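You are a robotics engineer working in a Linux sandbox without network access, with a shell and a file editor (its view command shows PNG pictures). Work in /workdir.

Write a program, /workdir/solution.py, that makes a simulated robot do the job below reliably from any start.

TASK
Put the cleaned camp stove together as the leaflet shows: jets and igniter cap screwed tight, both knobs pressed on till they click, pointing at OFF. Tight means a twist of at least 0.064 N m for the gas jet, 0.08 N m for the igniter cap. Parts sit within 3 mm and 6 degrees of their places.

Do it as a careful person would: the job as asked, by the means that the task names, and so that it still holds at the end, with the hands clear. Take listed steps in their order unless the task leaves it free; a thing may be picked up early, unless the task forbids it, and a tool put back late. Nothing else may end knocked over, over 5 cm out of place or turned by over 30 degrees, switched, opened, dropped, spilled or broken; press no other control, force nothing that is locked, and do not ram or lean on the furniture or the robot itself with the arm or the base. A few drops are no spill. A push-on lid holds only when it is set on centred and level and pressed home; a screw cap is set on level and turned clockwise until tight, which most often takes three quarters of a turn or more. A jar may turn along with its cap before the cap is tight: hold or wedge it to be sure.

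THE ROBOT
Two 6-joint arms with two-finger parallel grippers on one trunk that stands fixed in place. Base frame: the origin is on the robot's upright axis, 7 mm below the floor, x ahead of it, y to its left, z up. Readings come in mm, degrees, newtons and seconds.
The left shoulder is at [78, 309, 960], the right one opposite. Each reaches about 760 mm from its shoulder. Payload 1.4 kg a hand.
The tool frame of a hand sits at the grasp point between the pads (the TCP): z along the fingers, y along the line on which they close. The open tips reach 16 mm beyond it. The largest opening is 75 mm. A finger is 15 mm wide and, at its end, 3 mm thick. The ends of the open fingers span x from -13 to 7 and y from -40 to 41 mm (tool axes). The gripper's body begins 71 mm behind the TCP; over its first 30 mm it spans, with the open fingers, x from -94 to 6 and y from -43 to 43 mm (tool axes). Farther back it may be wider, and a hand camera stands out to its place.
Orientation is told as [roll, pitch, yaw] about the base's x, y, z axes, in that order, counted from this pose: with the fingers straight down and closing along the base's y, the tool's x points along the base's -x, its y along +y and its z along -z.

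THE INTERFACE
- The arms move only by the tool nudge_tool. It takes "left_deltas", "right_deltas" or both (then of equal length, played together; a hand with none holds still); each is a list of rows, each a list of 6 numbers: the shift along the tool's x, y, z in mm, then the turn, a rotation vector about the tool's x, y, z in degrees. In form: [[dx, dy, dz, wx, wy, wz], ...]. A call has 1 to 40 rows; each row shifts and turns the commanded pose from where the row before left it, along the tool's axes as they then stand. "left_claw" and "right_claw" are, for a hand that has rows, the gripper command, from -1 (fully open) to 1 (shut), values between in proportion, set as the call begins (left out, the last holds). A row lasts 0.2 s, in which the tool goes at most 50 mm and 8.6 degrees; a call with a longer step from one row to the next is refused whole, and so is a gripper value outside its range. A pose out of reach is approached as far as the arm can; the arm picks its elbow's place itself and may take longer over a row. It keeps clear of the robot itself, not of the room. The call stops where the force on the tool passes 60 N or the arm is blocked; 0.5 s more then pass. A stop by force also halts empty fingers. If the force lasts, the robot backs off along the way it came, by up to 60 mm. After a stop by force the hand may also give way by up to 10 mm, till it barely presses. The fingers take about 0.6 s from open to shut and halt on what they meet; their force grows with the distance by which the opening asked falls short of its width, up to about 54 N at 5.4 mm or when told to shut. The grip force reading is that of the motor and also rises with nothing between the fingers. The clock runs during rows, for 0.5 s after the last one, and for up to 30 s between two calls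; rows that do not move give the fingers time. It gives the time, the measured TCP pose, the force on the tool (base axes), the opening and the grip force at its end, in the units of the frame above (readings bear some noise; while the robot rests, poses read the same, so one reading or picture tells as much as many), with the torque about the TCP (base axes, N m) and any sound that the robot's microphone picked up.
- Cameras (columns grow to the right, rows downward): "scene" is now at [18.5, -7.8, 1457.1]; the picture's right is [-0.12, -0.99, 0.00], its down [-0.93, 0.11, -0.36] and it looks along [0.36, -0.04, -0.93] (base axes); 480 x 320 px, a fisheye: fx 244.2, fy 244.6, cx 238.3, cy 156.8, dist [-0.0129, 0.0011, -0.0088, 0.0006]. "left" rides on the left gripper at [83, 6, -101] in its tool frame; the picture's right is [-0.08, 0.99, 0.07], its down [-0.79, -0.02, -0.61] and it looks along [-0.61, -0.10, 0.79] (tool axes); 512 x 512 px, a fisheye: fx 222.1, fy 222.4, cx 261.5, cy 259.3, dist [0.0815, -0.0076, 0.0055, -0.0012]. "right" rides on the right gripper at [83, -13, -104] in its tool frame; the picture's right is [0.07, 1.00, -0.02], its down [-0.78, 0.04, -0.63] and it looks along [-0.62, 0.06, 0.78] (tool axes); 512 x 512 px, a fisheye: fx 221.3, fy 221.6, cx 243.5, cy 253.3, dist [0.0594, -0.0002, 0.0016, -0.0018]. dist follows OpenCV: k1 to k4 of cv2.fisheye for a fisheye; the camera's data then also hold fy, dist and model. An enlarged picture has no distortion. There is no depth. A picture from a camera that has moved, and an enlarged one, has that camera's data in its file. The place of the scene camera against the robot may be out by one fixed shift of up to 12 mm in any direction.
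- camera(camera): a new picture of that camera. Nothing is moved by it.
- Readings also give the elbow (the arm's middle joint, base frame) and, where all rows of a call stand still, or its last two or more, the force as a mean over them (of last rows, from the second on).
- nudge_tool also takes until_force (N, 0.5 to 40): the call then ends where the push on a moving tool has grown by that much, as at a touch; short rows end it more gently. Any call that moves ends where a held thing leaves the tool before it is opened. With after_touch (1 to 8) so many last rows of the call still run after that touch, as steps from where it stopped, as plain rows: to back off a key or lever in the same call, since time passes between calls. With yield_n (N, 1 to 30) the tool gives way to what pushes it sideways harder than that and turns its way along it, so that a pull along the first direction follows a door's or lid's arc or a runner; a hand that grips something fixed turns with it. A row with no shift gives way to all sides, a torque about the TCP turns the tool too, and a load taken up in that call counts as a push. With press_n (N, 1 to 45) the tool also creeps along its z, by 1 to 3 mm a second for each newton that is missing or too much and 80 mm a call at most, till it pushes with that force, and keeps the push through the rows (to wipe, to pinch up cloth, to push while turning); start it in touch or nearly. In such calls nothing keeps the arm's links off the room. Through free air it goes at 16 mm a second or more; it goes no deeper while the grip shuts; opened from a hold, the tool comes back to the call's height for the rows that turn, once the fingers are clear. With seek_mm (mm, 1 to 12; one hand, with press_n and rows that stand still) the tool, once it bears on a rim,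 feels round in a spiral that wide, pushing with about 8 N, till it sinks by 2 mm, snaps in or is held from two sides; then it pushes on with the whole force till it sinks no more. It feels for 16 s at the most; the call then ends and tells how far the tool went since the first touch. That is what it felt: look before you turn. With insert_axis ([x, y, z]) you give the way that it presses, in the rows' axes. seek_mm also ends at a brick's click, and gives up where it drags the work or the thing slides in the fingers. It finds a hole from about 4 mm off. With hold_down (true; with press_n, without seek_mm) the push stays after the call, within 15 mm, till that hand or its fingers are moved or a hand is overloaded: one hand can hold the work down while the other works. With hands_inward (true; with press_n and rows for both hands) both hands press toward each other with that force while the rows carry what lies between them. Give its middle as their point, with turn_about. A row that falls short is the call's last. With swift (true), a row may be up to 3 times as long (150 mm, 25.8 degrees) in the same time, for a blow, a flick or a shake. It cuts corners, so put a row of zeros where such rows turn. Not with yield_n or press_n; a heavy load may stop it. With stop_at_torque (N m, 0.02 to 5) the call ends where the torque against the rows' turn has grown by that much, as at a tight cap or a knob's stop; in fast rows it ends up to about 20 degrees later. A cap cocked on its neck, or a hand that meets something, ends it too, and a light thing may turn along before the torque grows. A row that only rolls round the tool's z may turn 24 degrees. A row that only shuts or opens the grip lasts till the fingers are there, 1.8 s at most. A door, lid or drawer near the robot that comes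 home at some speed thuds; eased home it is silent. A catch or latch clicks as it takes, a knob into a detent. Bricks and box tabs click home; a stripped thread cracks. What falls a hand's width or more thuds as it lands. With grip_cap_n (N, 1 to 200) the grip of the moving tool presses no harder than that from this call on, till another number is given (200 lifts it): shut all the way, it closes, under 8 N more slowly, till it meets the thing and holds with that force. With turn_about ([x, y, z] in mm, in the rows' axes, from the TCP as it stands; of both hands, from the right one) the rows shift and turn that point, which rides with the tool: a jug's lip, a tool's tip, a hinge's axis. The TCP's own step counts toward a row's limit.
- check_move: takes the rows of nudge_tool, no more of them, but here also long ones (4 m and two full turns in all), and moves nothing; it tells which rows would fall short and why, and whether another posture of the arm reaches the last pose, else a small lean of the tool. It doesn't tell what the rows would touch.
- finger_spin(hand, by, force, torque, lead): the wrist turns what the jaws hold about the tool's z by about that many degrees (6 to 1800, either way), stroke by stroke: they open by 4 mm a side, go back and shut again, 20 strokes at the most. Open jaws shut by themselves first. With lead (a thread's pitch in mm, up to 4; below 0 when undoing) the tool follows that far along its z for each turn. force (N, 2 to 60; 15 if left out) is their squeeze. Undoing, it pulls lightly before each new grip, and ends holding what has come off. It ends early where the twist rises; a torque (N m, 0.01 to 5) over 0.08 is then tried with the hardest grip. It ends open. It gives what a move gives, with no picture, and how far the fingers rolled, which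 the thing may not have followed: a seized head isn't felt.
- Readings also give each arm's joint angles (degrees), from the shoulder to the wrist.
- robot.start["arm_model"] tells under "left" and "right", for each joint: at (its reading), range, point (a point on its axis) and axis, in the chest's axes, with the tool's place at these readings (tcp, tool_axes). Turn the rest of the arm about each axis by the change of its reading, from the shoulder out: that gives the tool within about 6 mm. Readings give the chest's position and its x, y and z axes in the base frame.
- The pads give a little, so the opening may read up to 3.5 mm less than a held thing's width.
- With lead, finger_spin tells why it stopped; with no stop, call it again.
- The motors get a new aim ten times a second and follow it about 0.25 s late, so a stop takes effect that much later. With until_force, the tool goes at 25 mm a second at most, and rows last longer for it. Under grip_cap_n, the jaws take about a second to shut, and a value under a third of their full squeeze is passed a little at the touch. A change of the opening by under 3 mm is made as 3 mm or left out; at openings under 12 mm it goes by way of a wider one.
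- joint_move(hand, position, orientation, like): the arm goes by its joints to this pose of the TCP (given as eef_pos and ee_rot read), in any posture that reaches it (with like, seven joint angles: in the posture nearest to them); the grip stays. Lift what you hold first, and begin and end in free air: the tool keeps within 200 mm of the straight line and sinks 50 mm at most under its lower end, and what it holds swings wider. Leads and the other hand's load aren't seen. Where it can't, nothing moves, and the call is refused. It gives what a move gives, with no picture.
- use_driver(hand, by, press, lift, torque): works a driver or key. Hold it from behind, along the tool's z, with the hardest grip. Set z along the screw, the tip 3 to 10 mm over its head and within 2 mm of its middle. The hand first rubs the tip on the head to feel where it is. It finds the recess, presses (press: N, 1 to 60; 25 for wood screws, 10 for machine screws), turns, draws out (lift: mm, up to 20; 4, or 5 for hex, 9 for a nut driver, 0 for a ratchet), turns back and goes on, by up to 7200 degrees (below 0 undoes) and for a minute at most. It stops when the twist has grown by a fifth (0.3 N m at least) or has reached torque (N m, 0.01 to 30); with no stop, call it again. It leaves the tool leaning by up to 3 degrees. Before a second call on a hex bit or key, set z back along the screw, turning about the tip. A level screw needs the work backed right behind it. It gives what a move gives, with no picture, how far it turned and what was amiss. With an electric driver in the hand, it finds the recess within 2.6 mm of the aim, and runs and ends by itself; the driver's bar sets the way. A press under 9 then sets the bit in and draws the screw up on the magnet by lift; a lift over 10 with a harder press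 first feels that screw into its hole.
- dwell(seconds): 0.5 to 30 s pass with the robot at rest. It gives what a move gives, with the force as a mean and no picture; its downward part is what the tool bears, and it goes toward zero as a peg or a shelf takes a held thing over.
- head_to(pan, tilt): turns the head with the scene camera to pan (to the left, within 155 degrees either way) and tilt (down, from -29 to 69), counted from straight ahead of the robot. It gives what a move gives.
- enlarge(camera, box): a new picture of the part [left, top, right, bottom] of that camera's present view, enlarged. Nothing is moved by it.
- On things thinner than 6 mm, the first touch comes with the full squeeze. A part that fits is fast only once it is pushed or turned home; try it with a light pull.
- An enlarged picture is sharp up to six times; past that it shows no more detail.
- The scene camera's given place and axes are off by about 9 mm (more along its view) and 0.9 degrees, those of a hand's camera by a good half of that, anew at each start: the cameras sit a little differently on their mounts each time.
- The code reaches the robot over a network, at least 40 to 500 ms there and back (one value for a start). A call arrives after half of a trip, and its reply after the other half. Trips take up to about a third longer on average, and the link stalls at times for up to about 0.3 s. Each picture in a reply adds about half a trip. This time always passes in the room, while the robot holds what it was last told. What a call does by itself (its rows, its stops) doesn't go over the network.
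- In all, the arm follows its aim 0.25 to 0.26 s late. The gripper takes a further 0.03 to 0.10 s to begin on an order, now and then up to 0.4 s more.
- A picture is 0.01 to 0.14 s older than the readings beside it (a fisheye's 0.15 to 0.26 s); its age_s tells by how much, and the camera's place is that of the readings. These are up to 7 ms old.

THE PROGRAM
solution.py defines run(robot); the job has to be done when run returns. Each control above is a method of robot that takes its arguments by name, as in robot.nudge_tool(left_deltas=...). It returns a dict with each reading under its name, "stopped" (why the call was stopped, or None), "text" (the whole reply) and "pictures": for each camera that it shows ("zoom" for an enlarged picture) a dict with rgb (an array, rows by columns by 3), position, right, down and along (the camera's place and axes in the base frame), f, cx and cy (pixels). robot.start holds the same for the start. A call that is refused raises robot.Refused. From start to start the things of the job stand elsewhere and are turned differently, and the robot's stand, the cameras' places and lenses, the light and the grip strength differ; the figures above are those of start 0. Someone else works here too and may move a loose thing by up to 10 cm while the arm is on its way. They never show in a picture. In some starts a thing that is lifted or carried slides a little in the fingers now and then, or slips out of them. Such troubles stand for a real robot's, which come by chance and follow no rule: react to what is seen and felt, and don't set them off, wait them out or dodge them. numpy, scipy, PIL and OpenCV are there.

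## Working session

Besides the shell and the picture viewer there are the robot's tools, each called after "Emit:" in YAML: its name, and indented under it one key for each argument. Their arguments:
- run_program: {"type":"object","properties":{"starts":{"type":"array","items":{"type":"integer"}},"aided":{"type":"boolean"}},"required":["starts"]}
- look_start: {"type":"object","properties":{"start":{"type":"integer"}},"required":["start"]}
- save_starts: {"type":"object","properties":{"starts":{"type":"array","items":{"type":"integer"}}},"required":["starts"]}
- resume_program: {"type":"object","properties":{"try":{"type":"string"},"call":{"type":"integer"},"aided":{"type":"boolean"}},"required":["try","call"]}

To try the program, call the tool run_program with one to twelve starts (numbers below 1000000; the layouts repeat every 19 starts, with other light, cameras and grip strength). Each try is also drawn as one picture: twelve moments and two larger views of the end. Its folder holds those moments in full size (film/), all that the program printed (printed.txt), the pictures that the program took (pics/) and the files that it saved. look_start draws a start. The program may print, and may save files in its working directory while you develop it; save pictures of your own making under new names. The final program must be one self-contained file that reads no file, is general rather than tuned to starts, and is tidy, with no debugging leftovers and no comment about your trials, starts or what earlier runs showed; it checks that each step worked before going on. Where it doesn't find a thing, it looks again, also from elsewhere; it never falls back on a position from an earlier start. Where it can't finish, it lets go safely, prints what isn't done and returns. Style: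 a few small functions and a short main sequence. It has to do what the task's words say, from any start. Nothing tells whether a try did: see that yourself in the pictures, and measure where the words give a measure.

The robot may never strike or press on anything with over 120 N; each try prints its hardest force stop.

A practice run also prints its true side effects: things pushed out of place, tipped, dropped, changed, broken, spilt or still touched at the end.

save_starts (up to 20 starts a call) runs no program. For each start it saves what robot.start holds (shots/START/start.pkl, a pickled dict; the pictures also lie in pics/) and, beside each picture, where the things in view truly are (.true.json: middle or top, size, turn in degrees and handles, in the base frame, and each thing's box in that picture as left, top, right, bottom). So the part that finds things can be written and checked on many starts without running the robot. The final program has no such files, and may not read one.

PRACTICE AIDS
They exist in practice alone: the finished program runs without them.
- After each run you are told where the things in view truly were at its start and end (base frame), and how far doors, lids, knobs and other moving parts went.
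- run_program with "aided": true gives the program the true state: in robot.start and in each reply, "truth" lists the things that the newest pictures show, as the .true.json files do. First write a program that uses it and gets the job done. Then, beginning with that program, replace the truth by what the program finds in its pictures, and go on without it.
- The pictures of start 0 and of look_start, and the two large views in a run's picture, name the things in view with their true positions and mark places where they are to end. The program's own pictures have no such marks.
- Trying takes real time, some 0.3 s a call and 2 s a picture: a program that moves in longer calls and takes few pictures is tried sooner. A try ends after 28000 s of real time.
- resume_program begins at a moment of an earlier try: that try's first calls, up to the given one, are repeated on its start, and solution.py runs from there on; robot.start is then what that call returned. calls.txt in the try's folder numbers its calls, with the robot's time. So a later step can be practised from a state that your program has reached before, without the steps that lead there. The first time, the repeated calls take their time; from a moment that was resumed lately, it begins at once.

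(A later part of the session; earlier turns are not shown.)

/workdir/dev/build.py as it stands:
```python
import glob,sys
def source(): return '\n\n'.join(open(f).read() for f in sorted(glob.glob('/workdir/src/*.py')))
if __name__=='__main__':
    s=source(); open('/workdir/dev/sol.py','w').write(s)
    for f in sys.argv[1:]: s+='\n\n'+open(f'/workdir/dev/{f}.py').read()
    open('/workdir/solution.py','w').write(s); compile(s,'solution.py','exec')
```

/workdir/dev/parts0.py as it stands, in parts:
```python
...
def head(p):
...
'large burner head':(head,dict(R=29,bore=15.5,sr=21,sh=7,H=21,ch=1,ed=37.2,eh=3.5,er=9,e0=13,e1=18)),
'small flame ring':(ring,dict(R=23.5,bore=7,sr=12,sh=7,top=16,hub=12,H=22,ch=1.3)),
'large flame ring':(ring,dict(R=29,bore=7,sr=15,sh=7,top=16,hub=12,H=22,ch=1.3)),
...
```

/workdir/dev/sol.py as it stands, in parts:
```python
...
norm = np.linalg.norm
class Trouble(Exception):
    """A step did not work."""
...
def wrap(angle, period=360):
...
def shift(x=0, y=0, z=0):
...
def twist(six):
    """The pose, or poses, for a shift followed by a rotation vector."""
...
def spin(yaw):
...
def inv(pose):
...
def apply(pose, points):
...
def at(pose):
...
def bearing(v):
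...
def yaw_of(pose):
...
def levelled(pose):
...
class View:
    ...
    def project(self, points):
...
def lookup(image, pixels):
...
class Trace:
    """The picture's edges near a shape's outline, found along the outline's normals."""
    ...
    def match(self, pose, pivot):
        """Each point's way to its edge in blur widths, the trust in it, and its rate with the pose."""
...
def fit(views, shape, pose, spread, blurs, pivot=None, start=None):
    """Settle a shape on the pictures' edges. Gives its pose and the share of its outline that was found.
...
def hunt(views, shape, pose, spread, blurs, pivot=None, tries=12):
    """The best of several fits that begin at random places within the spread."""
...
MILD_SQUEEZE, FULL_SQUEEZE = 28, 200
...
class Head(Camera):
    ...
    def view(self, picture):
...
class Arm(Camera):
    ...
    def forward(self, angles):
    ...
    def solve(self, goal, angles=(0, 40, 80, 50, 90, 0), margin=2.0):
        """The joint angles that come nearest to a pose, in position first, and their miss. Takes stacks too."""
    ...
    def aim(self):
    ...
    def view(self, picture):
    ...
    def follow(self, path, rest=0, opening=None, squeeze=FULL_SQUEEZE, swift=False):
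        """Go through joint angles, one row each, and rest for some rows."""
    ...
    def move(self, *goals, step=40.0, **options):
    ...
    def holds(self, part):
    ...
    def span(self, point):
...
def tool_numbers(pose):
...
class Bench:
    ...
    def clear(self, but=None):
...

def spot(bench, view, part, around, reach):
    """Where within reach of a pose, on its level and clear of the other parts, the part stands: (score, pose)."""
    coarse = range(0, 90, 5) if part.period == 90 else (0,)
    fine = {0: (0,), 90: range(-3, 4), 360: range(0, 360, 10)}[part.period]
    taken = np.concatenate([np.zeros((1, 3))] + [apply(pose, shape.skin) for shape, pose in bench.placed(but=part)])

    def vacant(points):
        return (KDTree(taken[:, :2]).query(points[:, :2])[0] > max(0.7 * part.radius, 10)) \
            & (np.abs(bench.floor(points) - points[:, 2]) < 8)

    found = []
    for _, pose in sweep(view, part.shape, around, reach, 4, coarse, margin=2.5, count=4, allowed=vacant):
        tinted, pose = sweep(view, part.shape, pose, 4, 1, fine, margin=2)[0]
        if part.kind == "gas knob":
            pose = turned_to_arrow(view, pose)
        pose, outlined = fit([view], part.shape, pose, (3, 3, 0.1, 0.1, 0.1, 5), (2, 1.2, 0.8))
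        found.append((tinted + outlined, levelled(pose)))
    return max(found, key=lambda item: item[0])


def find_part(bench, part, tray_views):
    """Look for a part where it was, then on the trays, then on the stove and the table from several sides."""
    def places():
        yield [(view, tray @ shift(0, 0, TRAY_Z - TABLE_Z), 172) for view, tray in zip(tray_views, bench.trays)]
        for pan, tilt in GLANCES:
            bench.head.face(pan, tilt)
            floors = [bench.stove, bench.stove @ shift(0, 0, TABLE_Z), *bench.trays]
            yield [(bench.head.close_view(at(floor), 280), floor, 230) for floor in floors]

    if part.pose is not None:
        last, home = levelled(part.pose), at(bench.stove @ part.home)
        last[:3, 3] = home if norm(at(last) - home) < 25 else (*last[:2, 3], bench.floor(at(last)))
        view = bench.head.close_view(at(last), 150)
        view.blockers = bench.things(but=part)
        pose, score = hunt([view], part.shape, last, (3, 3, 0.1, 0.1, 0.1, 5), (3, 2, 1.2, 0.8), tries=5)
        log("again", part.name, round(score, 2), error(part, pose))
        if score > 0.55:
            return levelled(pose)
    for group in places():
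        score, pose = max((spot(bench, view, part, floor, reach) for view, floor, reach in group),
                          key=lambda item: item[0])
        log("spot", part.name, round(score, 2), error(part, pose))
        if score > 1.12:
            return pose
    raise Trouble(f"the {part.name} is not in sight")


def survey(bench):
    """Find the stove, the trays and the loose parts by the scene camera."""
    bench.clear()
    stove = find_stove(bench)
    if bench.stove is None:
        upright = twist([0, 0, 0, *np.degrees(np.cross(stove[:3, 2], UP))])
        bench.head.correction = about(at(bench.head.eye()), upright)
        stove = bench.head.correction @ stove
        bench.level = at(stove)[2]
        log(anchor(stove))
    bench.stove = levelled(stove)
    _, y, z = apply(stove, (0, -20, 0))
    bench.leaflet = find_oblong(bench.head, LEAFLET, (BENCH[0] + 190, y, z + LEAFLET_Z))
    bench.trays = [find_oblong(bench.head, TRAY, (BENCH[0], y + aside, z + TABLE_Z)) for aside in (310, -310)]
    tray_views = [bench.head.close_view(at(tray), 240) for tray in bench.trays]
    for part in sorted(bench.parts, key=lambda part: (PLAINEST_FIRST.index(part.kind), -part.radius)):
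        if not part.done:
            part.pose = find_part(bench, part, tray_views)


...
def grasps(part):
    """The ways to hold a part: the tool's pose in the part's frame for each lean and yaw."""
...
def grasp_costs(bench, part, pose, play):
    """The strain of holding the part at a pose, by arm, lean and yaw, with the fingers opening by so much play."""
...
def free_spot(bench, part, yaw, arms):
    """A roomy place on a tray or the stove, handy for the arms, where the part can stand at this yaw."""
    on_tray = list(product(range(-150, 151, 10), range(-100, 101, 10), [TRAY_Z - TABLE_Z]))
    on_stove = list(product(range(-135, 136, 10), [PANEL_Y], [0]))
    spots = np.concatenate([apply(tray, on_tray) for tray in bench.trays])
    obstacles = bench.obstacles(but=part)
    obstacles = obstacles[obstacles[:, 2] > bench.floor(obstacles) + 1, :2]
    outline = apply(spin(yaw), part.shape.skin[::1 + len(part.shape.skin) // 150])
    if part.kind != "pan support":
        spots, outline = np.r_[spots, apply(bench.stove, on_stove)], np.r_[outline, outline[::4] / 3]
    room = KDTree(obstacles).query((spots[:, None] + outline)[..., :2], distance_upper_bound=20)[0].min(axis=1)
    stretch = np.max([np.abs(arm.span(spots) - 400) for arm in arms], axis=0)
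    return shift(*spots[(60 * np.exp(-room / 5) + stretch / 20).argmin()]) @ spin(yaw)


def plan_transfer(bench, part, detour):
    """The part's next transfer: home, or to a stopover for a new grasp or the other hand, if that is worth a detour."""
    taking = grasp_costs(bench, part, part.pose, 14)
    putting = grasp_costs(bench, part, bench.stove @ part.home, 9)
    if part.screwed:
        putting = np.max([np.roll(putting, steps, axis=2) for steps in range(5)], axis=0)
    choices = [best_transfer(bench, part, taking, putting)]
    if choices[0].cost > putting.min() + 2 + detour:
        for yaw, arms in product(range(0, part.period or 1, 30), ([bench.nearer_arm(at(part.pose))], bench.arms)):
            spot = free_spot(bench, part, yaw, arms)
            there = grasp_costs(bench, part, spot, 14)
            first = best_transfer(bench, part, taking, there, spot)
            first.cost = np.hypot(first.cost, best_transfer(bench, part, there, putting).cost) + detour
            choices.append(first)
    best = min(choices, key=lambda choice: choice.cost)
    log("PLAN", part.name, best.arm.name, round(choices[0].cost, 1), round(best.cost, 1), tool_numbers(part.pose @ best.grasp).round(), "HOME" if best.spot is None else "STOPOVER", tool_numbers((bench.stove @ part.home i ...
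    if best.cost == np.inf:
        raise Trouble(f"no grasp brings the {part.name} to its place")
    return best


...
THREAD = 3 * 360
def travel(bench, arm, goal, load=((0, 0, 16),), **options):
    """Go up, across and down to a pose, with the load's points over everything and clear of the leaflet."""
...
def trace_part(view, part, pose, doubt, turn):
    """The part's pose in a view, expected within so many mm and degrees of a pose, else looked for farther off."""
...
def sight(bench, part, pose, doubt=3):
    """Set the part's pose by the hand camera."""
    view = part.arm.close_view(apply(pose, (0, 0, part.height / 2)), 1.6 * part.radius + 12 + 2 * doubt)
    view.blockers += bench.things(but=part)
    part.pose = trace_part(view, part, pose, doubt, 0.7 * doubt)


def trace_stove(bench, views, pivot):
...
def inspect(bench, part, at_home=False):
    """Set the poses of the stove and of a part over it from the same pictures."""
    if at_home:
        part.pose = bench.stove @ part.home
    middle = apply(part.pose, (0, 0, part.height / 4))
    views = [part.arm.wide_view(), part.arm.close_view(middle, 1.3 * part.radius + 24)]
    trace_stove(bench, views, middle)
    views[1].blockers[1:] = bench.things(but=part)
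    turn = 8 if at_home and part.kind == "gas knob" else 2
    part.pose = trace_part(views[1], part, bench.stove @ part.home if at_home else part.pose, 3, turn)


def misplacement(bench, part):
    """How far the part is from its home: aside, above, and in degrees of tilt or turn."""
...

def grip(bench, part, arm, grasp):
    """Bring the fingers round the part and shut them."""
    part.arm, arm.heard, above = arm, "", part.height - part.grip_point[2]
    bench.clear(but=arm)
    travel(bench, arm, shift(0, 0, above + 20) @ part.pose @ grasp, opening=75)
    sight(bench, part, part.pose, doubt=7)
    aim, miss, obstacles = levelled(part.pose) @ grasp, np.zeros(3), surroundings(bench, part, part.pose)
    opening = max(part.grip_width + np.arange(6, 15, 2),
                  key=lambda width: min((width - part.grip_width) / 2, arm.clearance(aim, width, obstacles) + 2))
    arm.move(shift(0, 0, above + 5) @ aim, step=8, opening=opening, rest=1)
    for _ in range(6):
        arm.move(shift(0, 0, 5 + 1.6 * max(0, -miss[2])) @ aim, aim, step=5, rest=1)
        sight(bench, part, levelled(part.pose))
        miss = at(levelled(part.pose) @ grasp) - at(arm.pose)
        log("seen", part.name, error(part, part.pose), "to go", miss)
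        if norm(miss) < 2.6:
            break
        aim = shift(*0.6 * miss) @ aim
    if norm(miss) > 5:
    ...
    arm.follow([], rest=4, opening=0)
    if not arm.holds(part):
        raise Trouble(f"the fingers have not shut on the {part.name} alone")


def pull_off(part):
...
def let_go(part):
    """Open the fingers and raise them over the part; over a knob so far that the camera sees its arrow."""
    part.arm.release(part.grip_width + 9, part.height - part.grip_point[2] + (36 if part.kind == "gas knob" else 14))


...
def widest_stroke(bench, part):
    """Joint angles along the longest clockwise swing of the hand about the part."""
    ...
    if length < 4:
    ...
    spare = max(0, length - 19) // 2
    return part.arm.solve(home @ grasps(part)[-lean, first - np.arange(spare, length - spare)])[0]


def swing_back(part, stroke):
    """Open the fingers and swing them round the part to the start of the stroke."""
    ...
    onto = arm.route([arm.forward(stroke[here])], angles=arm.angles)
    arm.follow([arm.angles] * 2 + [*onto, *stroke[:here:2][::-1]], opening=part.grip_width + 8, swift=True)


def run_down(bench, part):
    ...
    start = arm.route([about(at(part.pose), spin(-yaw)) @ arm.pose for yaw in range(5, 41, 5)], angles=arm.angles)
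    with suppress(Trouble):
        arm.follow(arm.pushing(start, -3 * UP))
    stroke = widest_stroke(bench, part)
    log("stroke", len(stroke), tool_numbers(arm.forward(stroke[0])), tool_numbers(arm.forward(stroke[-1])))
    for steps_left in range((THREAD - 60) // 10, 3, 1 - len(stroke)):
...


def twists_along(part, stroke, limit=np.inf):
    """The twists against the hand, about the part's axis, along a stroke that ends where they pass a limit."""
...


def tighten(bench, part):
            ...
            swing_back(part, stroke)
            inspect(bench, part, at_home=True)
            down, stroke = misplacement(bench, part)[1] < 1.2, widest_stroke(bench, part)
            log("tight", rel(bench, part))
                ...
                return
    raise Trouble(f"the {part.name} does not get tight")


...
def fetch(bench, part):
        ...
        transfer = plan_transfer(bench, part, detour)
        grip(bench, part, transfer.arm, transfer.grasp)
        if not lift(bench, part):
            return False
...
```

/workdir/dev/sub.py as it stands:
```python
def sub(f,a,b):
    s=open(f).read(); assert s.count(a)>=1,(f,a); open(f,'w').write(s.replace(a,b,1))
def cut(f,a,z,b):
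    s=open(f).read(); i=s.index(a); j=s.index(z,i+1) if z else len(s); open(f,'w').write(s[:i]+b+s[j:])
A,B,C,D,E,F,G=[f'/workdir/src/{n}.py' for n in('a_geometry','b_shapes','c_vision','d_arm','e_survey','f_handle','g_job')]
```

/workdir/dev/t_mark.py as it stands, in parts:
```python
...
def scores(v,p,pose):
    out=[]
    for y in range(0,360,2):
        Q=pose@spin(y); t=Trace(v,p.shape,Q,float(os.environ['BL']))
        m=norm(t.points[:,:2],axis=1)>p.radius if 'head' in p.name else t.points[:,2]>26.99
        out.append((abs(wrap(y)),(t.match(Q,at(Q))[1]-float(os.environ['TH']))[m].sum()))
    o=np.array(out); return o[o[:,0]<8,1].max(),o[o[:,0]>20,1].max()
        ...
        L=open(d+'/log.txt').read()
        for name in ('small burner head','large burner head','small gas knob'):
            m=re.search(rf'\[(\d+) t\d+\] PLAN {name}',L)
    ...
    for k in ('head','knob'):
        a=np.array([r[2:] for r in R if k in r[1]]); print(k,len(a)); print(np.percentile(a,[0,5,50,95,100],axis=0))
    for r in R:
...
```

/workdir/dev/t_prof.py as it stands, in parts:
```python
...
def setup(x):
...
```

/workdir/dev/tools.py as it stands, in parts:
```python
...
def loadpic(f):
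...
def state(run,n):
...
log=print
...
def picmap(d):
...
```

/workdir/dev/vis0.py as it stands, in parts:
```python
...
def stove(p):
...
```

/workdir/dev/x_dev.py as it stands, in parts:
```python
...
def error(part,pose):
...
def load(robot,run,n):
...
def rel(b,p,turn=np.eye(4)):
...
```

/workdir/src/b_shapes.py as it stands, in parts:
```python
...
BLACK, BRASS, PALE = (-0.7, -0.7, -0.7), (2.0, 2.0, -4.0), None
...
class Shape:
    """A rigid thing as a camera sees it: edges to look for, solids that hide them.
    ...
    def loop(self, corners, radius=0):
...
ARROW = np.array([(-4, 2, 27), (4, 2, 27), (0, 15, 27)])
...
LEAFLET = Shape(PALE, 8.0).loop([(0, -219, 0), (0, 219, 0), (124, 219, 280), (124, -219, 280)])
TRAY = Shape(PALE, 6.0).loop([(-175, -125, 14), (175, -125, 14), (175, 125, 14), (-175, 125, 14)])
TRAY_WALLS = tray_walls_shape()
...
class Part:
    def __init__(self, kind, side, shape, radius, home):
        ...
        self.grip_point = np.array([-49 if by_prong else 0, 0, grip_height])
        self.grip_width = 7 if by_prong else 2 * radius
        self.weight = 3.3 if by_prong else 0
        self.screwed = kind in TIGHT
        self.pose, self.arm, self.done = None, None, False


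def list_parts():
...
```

View /tmp/a.png

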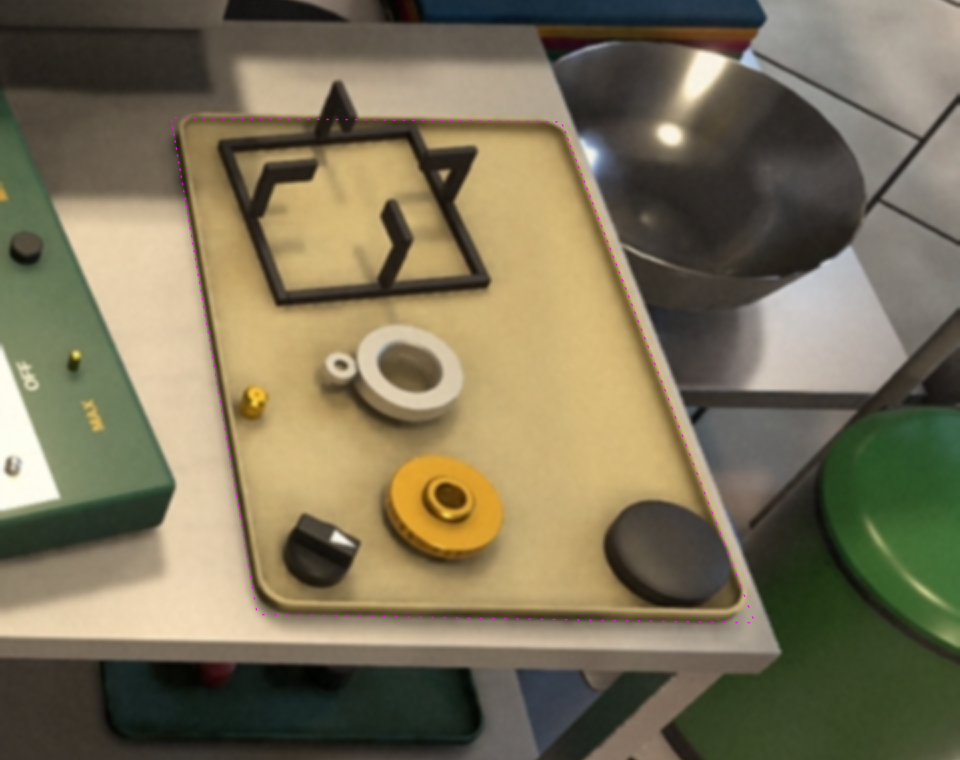

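```bash
cd /workdir/dev; cat > t_tray.py <<'E'
from tools import *
from multiprocessing import Pool
def rim(*loops):
    s=Shape(PALE,6.0)
    for d,z in loops: s.loop([(-175+d,-125+d,z),(175-d,-125+d,z),(175-d,125-d,z),(-175+d,125-d,z)])
    return s
V={'walls':TRAY_WALLS,'z10':rim((0,10)),'2loops':rim((0,14),(3,14)),'2loops4':rim((0,14),(4,14)),'2l12':rim((0,12.5),(4,12.5)),'2l5':rim((0,14),(5,14))}
def job(d):
    ns=sorted(int(f.split('_')[-1][:-4]) for f in glob.glob(d+'/state_*.pkl')); R=[]
    if not ns: return R
    run=d.split('/')[-1]; b=state(run,ns[0]); F=pickle.load(open(f'{d}/state_{ns[0]}.pkl','rb'))[1]['frame']; pm=picmap(d)
    lay=int(run.split('start')[1])%19; tr=[]
    for f in glob.glob(f'/workdir/shots/{lay}/pics/*.true.json'):
        j=json.load(open(f)); tr+=j if isinstance(j,list) else j['things']
    for i,(T,cap) in enumerate(zip(b.trays,('small burner cap','large burner cap'))):
        c=[t for t in tr if 'tray' in t['name'] and norm(np.array(t['centre'][:2])-at(F@T)[:2])<60]; k=[t for t in tr if t['name']==cap]
        if not c or not k: continue
        p=[q for q in b.parts if q.name==cap][0]; v=b.head.view(loadpic(pm[sorted(pm)[6+i]]))
        TT=shift(*c[0]['centre'])@spin(wrap(c[0]['yaw']+90,180)); t=apply(inv(TT),k[0]['centre'])[:2]
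        Q=[(T,0)]+[hunt([v],s,T,(5,5,.1,.1,.1,1),(3,2,1),tries=8) for s in V.values()]
        R.append([[*(apply(inv(q),at(p.pose))[:2]-t)*(1,1-2*i),s] for q,s in Q])
    return R
R=np.array(sum(Pool(2).map(job,sorted(glob.glob('/workdir/runs/03[689]_*'))),[]))
for i,k in enumerate(['old',*V]): print(k,R[:,i].mean(0),R[:,i].std(0),np.abs(R[:,i]).max(0))
E
OMP_NUM_THREADS=1 python3 t_tray.py
```

```text
old [1.76 2.08 0.  ] [1.21 1.51 0.  ] [5.39 4.66 0.  ]
walls [1.67 0.88 0.55] [1.3  1.63 0.03] [4.76 5.34 0.63]
z10 [-0.8   0.01  0.74] [1.21 1.35 0.02] [3.3  2.58 0.78]
2loops [1.39 1.94 0.69] [1.08 1.48 0.02] [4.38 4.84 0.73]
2loops4 [1.89 1.99 0.67] [1.63 1.94 0.03] [5.04 6.04 0.72]
2l12 [1.18 1.42 0.67] [1.74 2.   0.03] [4.42 5.1  0.71]
2l5 [2.92 2.44 0.66] [2.2  1.82 0.03] [6.38 5.86 0.72]
```

```bash
cd /workdir/dev; cat > t_x.py <<'E'
from tools import *
b=state('039_start59',483); p=[q for q in b.parts if q.name=='small flame ring'][0]
print([a.span(at(b.stove@p.home)) for a in b.arms], b.arms[1].offsets)
t=time.time(); taking=grasp_costs(b,p,p.pose,14); print(time.time()-t); putting=grasp_costs(b,p,b.stove@p.home,9)
print(taking.min(2),putting.min(2),sep='\n')
for arms in ([b.arms[0]],b.arms):
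    s=free_spot(b,p,0,arms); print(at(s),[a.span(at(s)) for a in b.arms]); print(grasp_costs(b,p,s,14).min(2))
E
python3 t_x.py
```

```text
[np.float64(681.086452740899), np.float64(606.4685908061144)] [ 1.08  0.35  1.27  3.92 -1.44 -1.5 ]
0.2887916564941406
[[1.12 0.71 0.63 0.72 0.87 1.05 1.26 1.48 1.71]
 [ inf  inf  inf  inf  inf  inf  inf  inf  inf]]
[[ inf  inf  inf  inf  inf  inf  inf  inf  inf]
 [ inf  inf  inf  inf  inf  inf 7.92 2.69 2.06]]
[491.2  244.72 747.78] [np.float64(446.3048183750435), np.float64(687.6363416159376)]
[[0.63 0.49 0.57 0.71 0.89 1.08 1.3  1.53 1.78]
 [ inf  inf  inf  inf  inf  inf  inf  inf  inf]]
[492.93 214.77 747.78] [np.float64(452.47177570127735), np.float64(664.9330715700195)]
[[0.77 0.56 0.6  0.73 0.9  1.09 1.3  1.52 1.76]
 [ inf  inf  inf  inf  inf  inf  inf  inf  inf]]
```

```bash
cd /workdir/dev; cat > t_x.py <<'E'
from t_prof import *
shaft = np.linspace(ARROW[:2].mean(axis=0), ARROW[2], 8)[1:-2]
def one(x):
    p,v,T,ray=setup(x); T=x['stove']@p.home@twist(x['g']); T,_=fit([v],p.shape,T,(3,3,3,1,1,2),(1,.5,.25)); out=[]
    for y in range(0,360,3):
        Q=T@spin(y); t=Trace(v,p.shape,Q,.7); w=t.match(Q,at(Q))[1]
        m=norm(t.points[:,:2],axis=1)>p.radius if 'head' in p.name else t.points[:,2]>26.99
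        out.append((abs(wrap(y)),(w-.42)[m].sum(),(w-.42).sum(),np.log(lookup(v.rgb,[v.project(apply(Q,shaft))]).sum())))
    o=np.array(out); return o[0,1:]-o[o[:,0]>30,1:].max(0)
with Pool(2) as pool:
  for k in ('head','knob'):
    for st in ('LEFT','RESTS','hover'):
        X=[x for x in D if k in x['name'] and x['stage']==st]
        if X: print(k,st,len(X)); print(np.percentile(pool.map(one,X),[0,5,50],axis=0).T)
E
time OMP_NUM_THREADS=1 python3 t_x.py
```

```text
head LEFT 44
[[-0.59  1.51 11.94]
 [-0.28  0.44 11.4 ]
 [-0.91 -0.81 -0.14]]
head hover 45
[[-9.2  -5.38  3.79]
 [-7.11 -5.38  3.83]
 [-0.95 -0.9  -0.34]]
knob LEFT 46
[[ 6.18  7.87 15.17]
 [ 8.3   9.83 27.64]
 [ 0.15  0.27  0.59]]
knob RESTS 24
[[ 4.62  5.82 11.61]
 [10.62 13.7  28.62]
 [-0.14 -0.07  0.41]]
knob hover 50
[[-3.73  0.03 11.43]
 [-4.11  0.29 28.25]
 [-1.23 -0.76 -0.01]]
real	1m8.277s
user	2m6.445s
sys	0m0.647s
```

```bash
cd /workdir/dev; sed -i "s/-float(os.environ\['TH'\]))\[m\].sum()/-float(os.environ['TH'])).sum()/; s/'small gas knob')/'small gas knob','large gas knob')/; s/range(0,360,2)/range(1,360,3)/; s/print(np.percentile(a,/print(np.percentile(np.c_[a[:,0]-a[:,1],a[:,2]-a[:,3]],/" t_mark.py; BL=0.7 TH=0.42 OMP_NUM_THREADS=1 timeout 280 python3 t_mark.py
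```

```text
head 68
[[-17.8  -13.2 ]
 [  0.     6.26]
 [ 11.38  14.59]
 [ 27.34  21.09]
 [ 30.17  22.77]]
knob 62
[[ 0.   -4.09]
 [12.95  7.01]
 [28.9  15.21]
 [37.93 22.28]
 [40.68 28.86]]
('036_start32', 'large gas knob') [92.2  58.04 25.91 30.  ]
('038_start42', 'large burner head') [94.08 92.32 95.37 85.56]
('039_start15', 'large burner head') [ 82.7  100.5   69.89  82.99]
('039_start42', 'large burner head') [91.8  89.98 96.74 86.44]
('039_start59', 'small burner head') [ -1.    -1.   -33.96 -20.76]
('039_start76', 'large burner head') [73.98 76.93 87.39 66.87]
```

```bash
cd /workdir; PYTHONPATH=dev python3 - <<'E'
from sub import *
sub(B,'(-175, -125, 14), (175, -125, 14), (175, 125, 14), (-175, 125, 14)','(-175, -125, 10.5), (175, -125, 10.5), (175, 125, 10.5), (-175, 125, 10.5)')
sub(B,'''        self.pose, self.arm, self.done = None, None, False
''','''        self.pose, self.arm, self.done = None, None, False
        self.vain_grips = []  # the lines along which the fingers have failed to close on it
''')
sub(E,'''def spot(bench''','''def orient(view, part):
    """Turn the pose of a part with an ear or an arrow if the picture clearly shows that elsewhere."""
    def evidence(yaw):
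        pose = part.pose @ spin(yaw)
        _, trust, _ = Trace(view, part.shape, pose, 0.7).match(pose, at(pose))
        return (trust - 0.42).sum() + 6 * (yaw == 0)

    if part.period == 360:
        part.pose = part.pose @ spin(max(range(0, 360, 3), key=evidence))


def spot(bench''')
cut(E,'''        if score > 0.55:
            return levelled(pose)''','''def survey''','''        if score > 0.55:
            return levelled(pose), view
    for group in places():
        score, pose, view = max(((*spot(bench, view, part, floor, reach), view) for view, floor, reach in group),
                                key=lambda item: item[0])
        log("spot", part.name, round(score, 2), error(part, pose))
        if score > 1.12:
            return pose, view
    raise Trouble(f"the {part.name} is not in sight")


''')
sub(E,'''            part.pose = find_part(bench, part, tray_views)
''','''            part.pose, view = find_part(bench, part, tray_views)
            orient(view, part)
''')
sub(E,'''"""Look for a part where it was, then on the trays, then on the stove and the table from several sides."""''','''"""Look for a part where it was, then on the trays, then everywhere from several sides: (pose, view)."""''')
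sub(F,'stretch / 20).argmin()','(stretch / 50) ** 2).argmin()')
sub(F,'''    taking = grasp_costs(bench, part, part.pose, 14)
''','''    taking = grasp_costs(bench, part, part.pose, 14)
    for line in part.vain_grips:
        taking += 15 * (np.abs((part.pose @ grasps(part))[..., 1] @ line) > 0.993)
''')
sub(F,'''    """Set the part's pose by the hand camera."""''','''    """Set the part's pose by the hand camera. Gives the view."""''')
sub(F,'''    part.pose = trace_part(view, part, pose, doubt, 0.7 * doubt)
''','''    part.pose = trace_part(view, part, pose, doubt, 0.7 * doubt)
    return view
''')
sub(F,'''from the same pictures."""''','''from the same pictures. Gives the view of the part."""''')
sub(F,'''if at_home else part.pose, 3, turn)
''','''if at_home else part.pose, 3, turn)
    return views[1]
''')
cut(F,'def grip(','''    aim, miss, obstacles =''','''def approach(bench, part, grasp):
    """Bring the open hand over the part and see how it stands."""
    planned = part.pose
    bench.clear(but=part.arm)
    travel(bench, part.arm, shift(0, 0, part.grip_depth + 20) @ planned @ grasp, opening=75)
    orient(sight(bench, part, planned, doubt=7), part)
    if part.period and abs(yaw_of(inv(planned) @ part.pose)) > 20:
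        raise Trouble(f"the {part.name} is turned another way")


def grip(bench, part, grasp):
    """Lower the fingers round the part and shut them."""
    arm = part.arm
''')
sub(F,'''    arm.move(shift(0, 0, above + 5) @ aim, step=8, opening=opening, rest=1)
''','''    part.vain_grips.append(aim[:, 1])
    arm.move(shift(0, 0, part.grip_depth + 5) @ aim, step=8, opening=opening, rest=1)
''')
sub(F,'''on the {part.name} alone")
''','''on the {part.name} alone")
    part.vain_grips, arm.heard = [], ""
''')
sub(F,'part.height - part.grip_point[2] + (36','part.grip_depth + (36')
sub(B,'''        self.grip_width = 7''','''        self.grip_depth = self.height - grip_height
        self.grip_width = 7''')
sub(G,'''        grip(bench, part, transfer.arm, transfer.grasp)
''','''        part.arm = transfer.arm
        approach(bench, part, transfer.grasp)
        grip(bench, part, transfer.grasp)
''')
sub(G,'''    inspect(bench, part, at_home=True)
    aside''','''    orient(inspect(bench, part, at_home=True), part)
    aside''')
sub(F,'''    return part.arm.solve(home @ grasps(part)[-lean, first - np.arange(spare, length - spare)])[0]''','''    home[:2, 3] = part.pose[:2, 3]
    return part.arm.solve(home @ grasps(part)[-lean, first - np.arange(spare, length - spare)])[0]''')
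sub(F,'''opening=part.grip_width + 8, swift=True)
''','''rest=2, opening=part.grip_width + 8, swift=True)


def regrip(bench, part, stroke, squeeze):
    """Swing back along a stroke, see where the part now stands and grip it afresh. Gives the next stroke."""
    for _ in range(3):
        swing_back(part, stroke)
        inspect(bench, part, at_home=True)
        log("regrip", rel(bench, part))
        stroke = widest_stroke(bench, part)
        swing_back(part, stroke)
        part.arm.follow([], rest=4, opening=0, squeeze=squeeze)
        if part.arm.holds(part):
            return stroke
    raise Trouble(f"the fingers miss the {part.name}")
''')
cut(F,'''    stroke = widest_stroke(bench, part)
    log("stroke"''','def twists_along','''    stroke, steps_left = widest_stroke(bench, part), (THREAD - 60) // 10
    log("stroke", len(stroke), tool_numbers(arm.forward(stroke[0])), tool_numbers(arm.forward(stroke[-1])))
    while steps_left > 3:
        stroke = regrip(bench, part, stroke, MILD_SQUEEZE)
        with suppress(Trouble):
            arm.follow(stroke[1:steps_left + 1], swift=True)
        steps_left -= len(stroke) - 1


''')
cut(F,'''        with suppress(Trouble):
            swing_back(part, stroke)
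            inspect''','''    raise Trouble(f"the {part.name} does not get tight")''','''        stroke = regrip(bench, part, stroke, 6000 * needed / part.radius)
        down = misplacement(bench, part)[1] < 1.2
        with suppress(Trouble):
            felt += twists_along(part, stroke, friction + 0.7 * needed)
            if down and arm.holds(part) and min(np.median(felt[-6:]), np.mean(felt[-2:])) > friction + needed:
                return
''')
E
python3 dev/build.py x_dev x_a; dev/R 039_start42 640 660 170 | grep -v "attempt\|stage"; dev/R 039_start48 585 630 170 | grep -v "attempt\|stage\|find_\|again"; grep "lowered\|LEFT" runs/039_start29/log.txt | sed 's/  */ /g' | cut -c1-130
```

```text
[640 t1131] fit#282 trace_part 0.67 [-1.4 0.32 -1.88 0.15 0.3 -0.2]
[640 t1131] hover gap [-0.4 -3.2 22.1 -0.9 -0. -0.4] true [-0.6 -2.7 19. 2.] sc [0.55 0.67]
[643 t1138] fit#284 trace_part 0.68 [0.09 -0.24 0.19 -0.05 0.03 -0.16]
[643 t1138] lowered gap [-0.2 0.1 1.8 0.3 0.2 -0.7] true [0.5 0.3 1. 2.] sc [0.64 0.68] F [-1.3 1.4 3.6] M [0.1 -0.03 0.] lag [-0. 1.59 1.72 1.94 0. 0.01] open 32.7 ff 58
[647 t1143] fit#286 trace_part 0.67 [-0.45 0.15 1.68 0.28 -0.34 -3.08]
[647 t1143] RESTS large gas knob gap [-0.4 0.2 1.7 0.2 -0.4 -3.1] true [0.5 0.3 1. -2.] sc [0.66 0.67]
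[649 t1148] on top [-3.45 2.44 -5.49]
[650 t1150] on top [1.49 -0.52 3.88]
[651 t1152] on top [-1.21 -0.22 -1.43]
[652 t1154] press 12 [-3.09 -0.91 -4.61] [1.8 -0.3 12.2]
[653 t1155] press 18 [-4.79 -0.67 -7.62] [-0.4 0.4 18.9]
[654 t1156] TEXT nudge_tool heard: snap
[654 t1156] press 24 [-6.96 0.57 -12.26] [-0.1 0.6 23.4]
[654 t1156] snap at 24 F [-0.1 0.6 23.4] M [-0.07 -0.18 0.02] lag [0.18 9.45 7.91 14.35 -0.96 0.16] open 0.0 ff 44.8
[658 t1160] fit#288 trace_part 0.66 [-0.34 0.15 0.61 0.13 -0.31 -3.62]
[658 t1160] LEFT large gas knob gap [-0.3 0.2 0.6 0.1 -0.3 -3.6] true [0.5 0.3 0. -2.] sc [0.68 0.66]
[658 t1160] TROUBLE the large gas knob sits badly
[586 t1334] fit#283 trace_part 0.61 [-0.42 -0.08 0.19 0.07 -0.3 0.05]
[586 t1334] hover gap [1.4 -4.5 25.5 -0.1 -0.6 -0.5] true [2.7 -4.6 25. 4.] sc [0.61 0.61]
[589 t1338] fit#285 trace_part 0.62 [-0.08 -0.05 -0.1 -0.18 -0.23 0.35]
[589 t1338] lowered gap [-0.1 -0. 2.1 -0.5 -0.2 0.5] true [0.9 0.5 1. 4.] sc [0.64 0.62] F [-1.1 -1.2 4.8] M [-0.04 -0.02 -0.03] lag [0.57 1.46 0.7 2.07 -0.47 0.48] open 
[593 t1345] fit#287 trace_part 0.64 [0.39 0.08 1.62 0.12 -0.36 2.43]
[593 t1345] RESTS small gas knob gap [0.4 0.1 1.6 0.1 -0.4 2.4] true [0.9 -0.5 2. 4.] sc [0.66 0.64]
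[595 t1353] on top [-2.41 2.73 -0.11]
[596 t1355] on top [1.09 -0.02 2.03]
[597 t1357] on top [-1.62 -0.47 -1.1]
[598 t1359] on top [1.87 0.49 -1.08]
[599 t1362] on top [1.17 0.18 -0.87]
[600 t1364] press 12 [-2.06 0. -1.22] [-3.6 -1.4 13.9]
[601 t1365] press 18 [-1.86 -0.6 -2.01] [-1.2 -0.6 21.6]
[602 t1367] TEXT nudge_tool heard: snap
[602 t1367] press 24 [-2.75 -0.51 -3.82] [0.2 0.2 26.4]
[602 t1367] snap at 24 F [0.2 0.2 26.4] M [-0.05 -0.05 0.02] lag [0.34 7.43 4.12 -4.03 -0.05 0.16] open 0.0 ff 39.2
[606 t1371] fit#289 trace_part 0.68 [0.19 0.14 0.68 0.19 0.12 4.17]
[606 t1371] LEFT small gas knob gap [0.2 0.1 0.7 0.2 0.1 4.2] true [0.9 -0.5 0. 5.] sc [0.64 0.68]
[606 t1371] TROUBLE the small gas knob sits badly
[613 t1382] stove [np.float64(0.62), np.float64(0.27)]
[619 t1382] STATE 619
[619 t1382] PLAN small gas knob right 3.2 3.2 [486. -142. 818. 0. -15. 87.] HOME [485. -142. 818. 0. -15. 83.]
[622 t1399] fit#296 trace_part 0.66 [-1.73 1.16 1.17 0.02 0.24 0.95]
[625 t1404] fit#297 trace_part 0.67 [-0.07 0.47 -0.1 0.03 0.32 -0.03]
[625 t1404] seen small gas knob [-1.6 2.4 1.1 -0.1 0.3] to go [-1.86 1.6 -1.19]
[627 t1407] fit#298 trace_part 0.66 [-0.06 -0.18 0.09 -0.07 0.39 -0.1]
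[627 t1407] seen small gas knob [-1.6 2.2 1.2 -0.2 0.4] to go [-0.44 1.33 1.54]
[628 t1411] TEXT nudge_tool heard: pop
[630 t1412] fit#299 trace_part 0.68 [0.1 0.28 -0.32 0.18 -0.37 0.02]
[630 t1412] held 32.5 [-0. -0. 1.2 -0.3 0.6] rose [-1.04 -4.24 25.53]
[131 t216] lowered gap [0.4 0.3 5.3 0. 0.1 0.2] true [ -0.4 -1.1 5.8 102. ] sc [0.56 0.71] F [0.5 0.2 2.8] M [ 0.01 -0.02 -0.04] l
[137 t229] lowered gap [ 1. 1.1 2.8 0.3 -0.5 -0.1] true [ 0.7 0.8 2.8 101. ] sc [0.55 0.72] F [-4.9 -1.9 2.9] M [ 0.02 0.22 -0.04]
[194 t363] LEFT large gas jet gap [ 0.1 0.1 0.1 0. -0.1 0. ] true [ -0.3 -0.1 -0.2 102. ] sc [0.58 0.64]
[213 t402] lowered gap [ 1.1 -0.7 2.5 -0.2 -0.5 -0.2] true [ 0.6 -0.4 2.8 -16. ] sc [0.58 0.7 ] F [-1.4 2.4 3.5] M [ 0.03 -0.19 -0
[253 t508] LEFT small gas jet gap [ 1.2 0. -0.7 0.2 -0.4 -0. ] true [ -0.4 -0.4 -0.2 -15. ] sc [0.58 0.62]
[270 t544] lowered gap [ 0.9 0.7 0.2 0. -0.7 -0. ] true [0.3 0.2 0. 0. ] sc [0.59 0.68] F [-2.7 -0.9 4.2] M [-0.06 0.07 -0.03] lag
[274 t552] LEFT large burner head gap [ 0.7 0.8 -0. -0.1 0. 0.5] true [0.3 0.2 0. 0. ] sc [0.59 0.64]
[291 t592] lowered gap [-0.1 -0.2 -0.8 -0.4 0. -0.1] true [-0.8 -0. 0. 0. ] sc [0.51 0.36] F [-0.8 1.8 3. ] M [ 0.02 0.02 -0.02] l
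[295 t598] LEFT small burner head gap [-0.8 -0. -0. -0.1 0.3 0.2] true [-0.8 -0. 0. 0. ] sc [0.57 0.36]
[314 t630] lowered gap [-0.5 0.1 -1. -0.1 -0.3 -0.1] true [-1.3 -0.1 -0.7 93. ] sc [0.59 0.65] F [-0.1 -0.2 0.3] M [ 0.04 -0.09 -0
[318 t637] LEFT large flame ring gap [-0.9 0.1 -0.9 -0. 0.1 -0. ] true [-1.3 -0.1 -0.7 93. ] sc [0.63 0.66]
[364 t697] lowered gap [-0.1 -0.4 -0. -0.1 -0.2 -0. ] true [ 0.6 -0.4 -0.7 128. ] sc [0.62 0.63] F [-1.9 2.1 2.9] M [-0.06 -0.03 0
[368 t702] LEFT small flame ring gap [-0.3 -0. -0.5 -0. 0.5 0. ] true [ 0.6 -0.4 -0.7 128. ] sc [0.61 0.64]
[387 t733] lowered gap [-0.3 1. 0.6 0.4 -1.5 -0. ] true [ -0.3 0.9 -0.7 -87. ] sc [0.58 0.54] F [-1.4 0.1 1.6] M [-0.05 0.03 -0.02
[391 t741] LEFT large burner cap gap [ 0.7 2.1 -0.4 0.4 -0.7 -0. ] true [ 0.8 1.8 -0.7 -87. ] sc [0.49 0.48]
[408 t774] lowered gap [ 1.7 0. -0.3 0.1 -0.2 -0.4] true [ 1.6 -0.5 -0.7 147. ] sc [0.6 0.61] F [-2.2 1.8 2.7] M [-0.05 -0.06 0.02
[414 t786] lowered gap [ 0.2 -1.7 -0.5 -0.4 -0.3 0.1] true [ -0.5 -1.4 -0.7 148. ] sc [0.59 0.6 ] F [-0.2 -0.1 3. ] M [-0.05 -0.07
[420 t802] lowered gap [ 0.1 -1.7 -0.6 -0.6 -0.5 -0.4] true [ -0.5 -1.4 -0.7 147. ] sc [0.58 0.58] F [-2.3 1.5 2.4] M [-0.11 -0.06
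[424 t812] LEFT small burner cap gap [ 0.4 -1.9 -0.9 -0.4 -0.4 0. ] true [ -0.5 -1.4 -0.7 147. ] sc [0.58 0.62]
[445 t853] lowered gap [ 0.6 -0.4 -0.7 0.2 0.4 0.3] true [ 0.7 -0.2 0. 0. ] sc [0.61 0.61] F [-1.4 0.8 1. ] M [-0.11 -0.12 -0.04] 
[449 t859] LEFT large pan support gap [ 0.5 -0.2 -0.7 0. 0. 0.4] true [-0.3 -0.1 0. 0. ] sc [0.61 0.62]
[470 t896] lowered gap [ 2.9 -1.4 -2.7 -0.4 -0.6 0.3] true [ -0.4 -0.4 0. -90. ] sc [0.6 0.6] F [ 1.6 -1.8 5.1] M [0.08 0.28 0.04]
[476 t915] lowered gap [ 2.3 -1.2 3.7 0.3 -1.2 0.2] true [ -1.4 -0.4 5. -90. ] sc [0.58 0.58] F [-0.9 0. 0. ] M [-0.01 0.02 0.01] 
[482 t933] lowered gap [ 2.9 -0.7 -2. -0.1 -0.9 0.6] true [ -0.4 0.6 0. -90. ] sc [0.59 0.59] F [-1.4 2.1 -0.6] M [-0.07 0.05 -0.0
[488 t952] lowered gap [ 1.4 -0.5 -0.8 0. -1.4 0.9] true [ -0.4 -0.4 0. -89. ] sc [0.55 0.6 ] F [ 2.5 -0.7 1.1] M [-0.14 0.07 -0.0
[492 t964] LEFT small pan support gap [ 0.1 0.1 -0.9 -0.2 0.2 0.2] true [ -0.4 -0.4 0. -90. ] sc [0.6 0.65]
[529 t1028] lowered gap [ 0.2 0.5 6. 0.1 -0. -0. ] true [ -0.1 -0.4 6. -173. ] sc [0.59 0.64] F [ 1.3 -0.2 5.4] M [0.06 0.42 0.01]
[567 t1130] LEFT igniter cap gap [-0.1 -0.1 0.5 -0. 0. 0. ] true [ -0.1 -0.4 0. -173. ] sc [0.61 0.62]
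[622 t1238] lowered gap [ 0.2 0. 10. 0.7 0.1 -0.1] true [ 1. -0.2 10. 0. ] sc [0.6 0.71] F [-2.4 -1.2 7.4] M [-0.05 -0.06 0.01] la
[628 t1245] lowered gap [ 0.5 1.1 10.9 0.2 -0.1 0.1] true [ 1. 0.7 11. 0. ] sc [0.66 0.7 ] F [-3.8 -1.3 4. ] M [ 0.01 -0.1 0. ] la
[634 t1256] lowered gap [ 1.3 0.9 11.5 0.3 -0.5 -0.1] true [ 2. 0.7 11. 0. ] sc [0.64 0.71] F [ 0.8 -0.5 7.8] M [-0.07 -0.05 0.02]
[640 t1263] lowered gap [ 1. 0.6 11.1 0.6 -0.5 -0.2] true [ 1. 0.7 11. 0. ] sc [0.65 0.71] F [ 0.3 -0.4 7.5] M [-0.05 -0.05 0. ] l
[646 t1270] lowered gap [-0.8 -0.3 1.4 0.7 -0.8 0.4] true [-0. -0.2 2. 0. ] sc [0.64 0.68] F [-1.4 0.8 3. ] M [ 0.01 0.01 -0.03] l
[665 t1304] LEFT large gas knob gap [-0.9 -0.1 0.6 -0.1 0.2 -3.4] true [-0. -0.2 0. -1. ] sc [0.65 0.63]
[685 t1341] lowered gap [ 0.1 0.8 10.2 -0.2 -0.6 0.8] true [-0.1 0.5 10. 2. ] sc [0.67 0.63] F [-5.9 -1.7 11. ] M [-0.09 0. -0.01]
[691 t1349] lowered gap [ 0.6 1.3 10.9 -0.1 -0.1 0.3] true [ 0.9 1.5 11. 1. ] sc [0.67 0.64] F [-3.5 -1.6 10.6] M [-0.08 0.05 -0.0
[697 t1355] lowered gap [ 0.5 1. 10.4 -0.2 -0.2 0.3] true [ 0.9 1.5 10. 1. ] sc [0.66 0.65] F [-5. -2.1 10.3] M [-0.04 -0.03 -0.02
[703 t1362] lowered gap [-0.4 -0.1 1.8 0.3 0.1 0.2] true [-0.1 -0.5 2. 1. ] sc [0.67 0.64] F [-2.6 -1.1 4. ] M [-0.01 -0.1 -0.05] 
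[720 t1389] LEFT small gas knob gap [ 0.2 0.2 0.2 0.4 0.2 -0.2] true [-0.1 -0.5 0. 0. ] sc [0.63 0.68]
```

```bash
cd /workdir/dev; cat > t_x.py <<'E'
from t_prof import *
for st in ('hover','lowered','RESTS','LEFT'):
    X=[x for x in D if 'knob' in x['name'] and x['stage']==st]
    r=[]
    for x in X:
        T=x['stove']@P[x['name']].home@twist(x['g']); e=apply(inv(T),at(x['eye']))
        r.append((bearing(e),np.degrees(np.arctan2(e[2]-27,norm(e[:2]))),wrap(x['g'][5]-x['t'][3])))
    r=np.array(sorted(r)); print(st,len(r),r[:,2].mean().round(2),r[:,2].std().round(2))
    if st in('lowered','LEFT'): print(' '.join(f'{a:.0f}/{b:.0f}:{c:.1f}' for a,b,c in r))
E
python3 t_x.py; cd ..; n=$(grep -B1 "LEFT small burner head" runs/039_start29/log.txt | grep -o "fit#[0-9]*" | cut -c5-); python3 dev/mont.py /tmp/m.png 3 480 runs/039_start29/dbg/$(printf %04d $n)_0.jpg runs/039_start48/dbg/0285_0.jpg runs/039_start48/dbg/0287_0.jpg runs/039_start42/dbg/0284_0.jpg runs/039_start42/dbg/0286_0.jpg runs/039_start42/dbg/0288_0.jpg
```

```text
hover 50 -0.1 0.96
lowered 46 -0.08 0.96
-173/11:-3.1 -140/7:0.6 -138/12:0.7 -119/36:-0.7 -113/9:-0.5 -107/26:0.0 -106/30:0.2 -104/32:0.0 -102/13:-0.2 -101/33:1.1 -101/14:0.7 -101/39:0.4 -98/34:0.9 -97/32:-0.2 -96/33:0.8 -95/36:0.7 -92/38:-0.2 -90/39:-0.3 -90/27:-0.3 -89/36:0.0 -89/34:0.5 -88/22:0.3 -84/38:0.2 -84/34:1.1 -77/29:0.3 -77/34:-0.1 -76/35:-0.1 -76/38:-0.3 -75/37:0.1 -75/22:-0.6 -73/16:0.2 -71/36:0.4 -71/31:0.3 -67/24:-0.2 -63/14:-0.3 -62/5:0.7 -59/29:0.1 -43/8:-0.1 -42/7:0.1 -34/11:0.0 57/46:-0.2 75/36:-0.4 101/48:0.3 169/8:-4.4 178/8:-2.1 178/50:-0.1
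RESTS 24 -0.02 0.82
LEFT 46 0.31 0.93
-173/51:0.4 -173/25:-0.8 -171/24:-0.9 -170/57:-0.1 -155/35:-0.4 -155/63:-0.4 -139/59:0.1 -139/59:0.3 -138/49:0.4 -130/40:-0.5 -130/47:0.0 -129/58:-0.2 -128/40:-0.9 -127/45:0.3 -123/55:0.0 -118/41:0.4 -115/47:0.7 -111/51:-0.5 -110/47:0.4 -78/43:0.5 -78/46:-0.1 -72/43:0.1 -71/52:-0.3 -69/51:0.0 -61/44:0.3 -53/39:0.5 -53/56:-0.1 -52/35:0.4 -51/39:0.2 -50/51:0.4 -46/22:0.6 -45/55:0.2 -42/51:-0.2 -38/58:0.5 -33/23:1.0 -28/24:1.5 -28/22:3.2 -27/27:2.1 -27/23:3.2 -26/23:2.6 -23/59:-0.2 -23/29:0.2 31/48:1.0 58/56:-0.1 148/22:-0.7 153/21:-1.0
```

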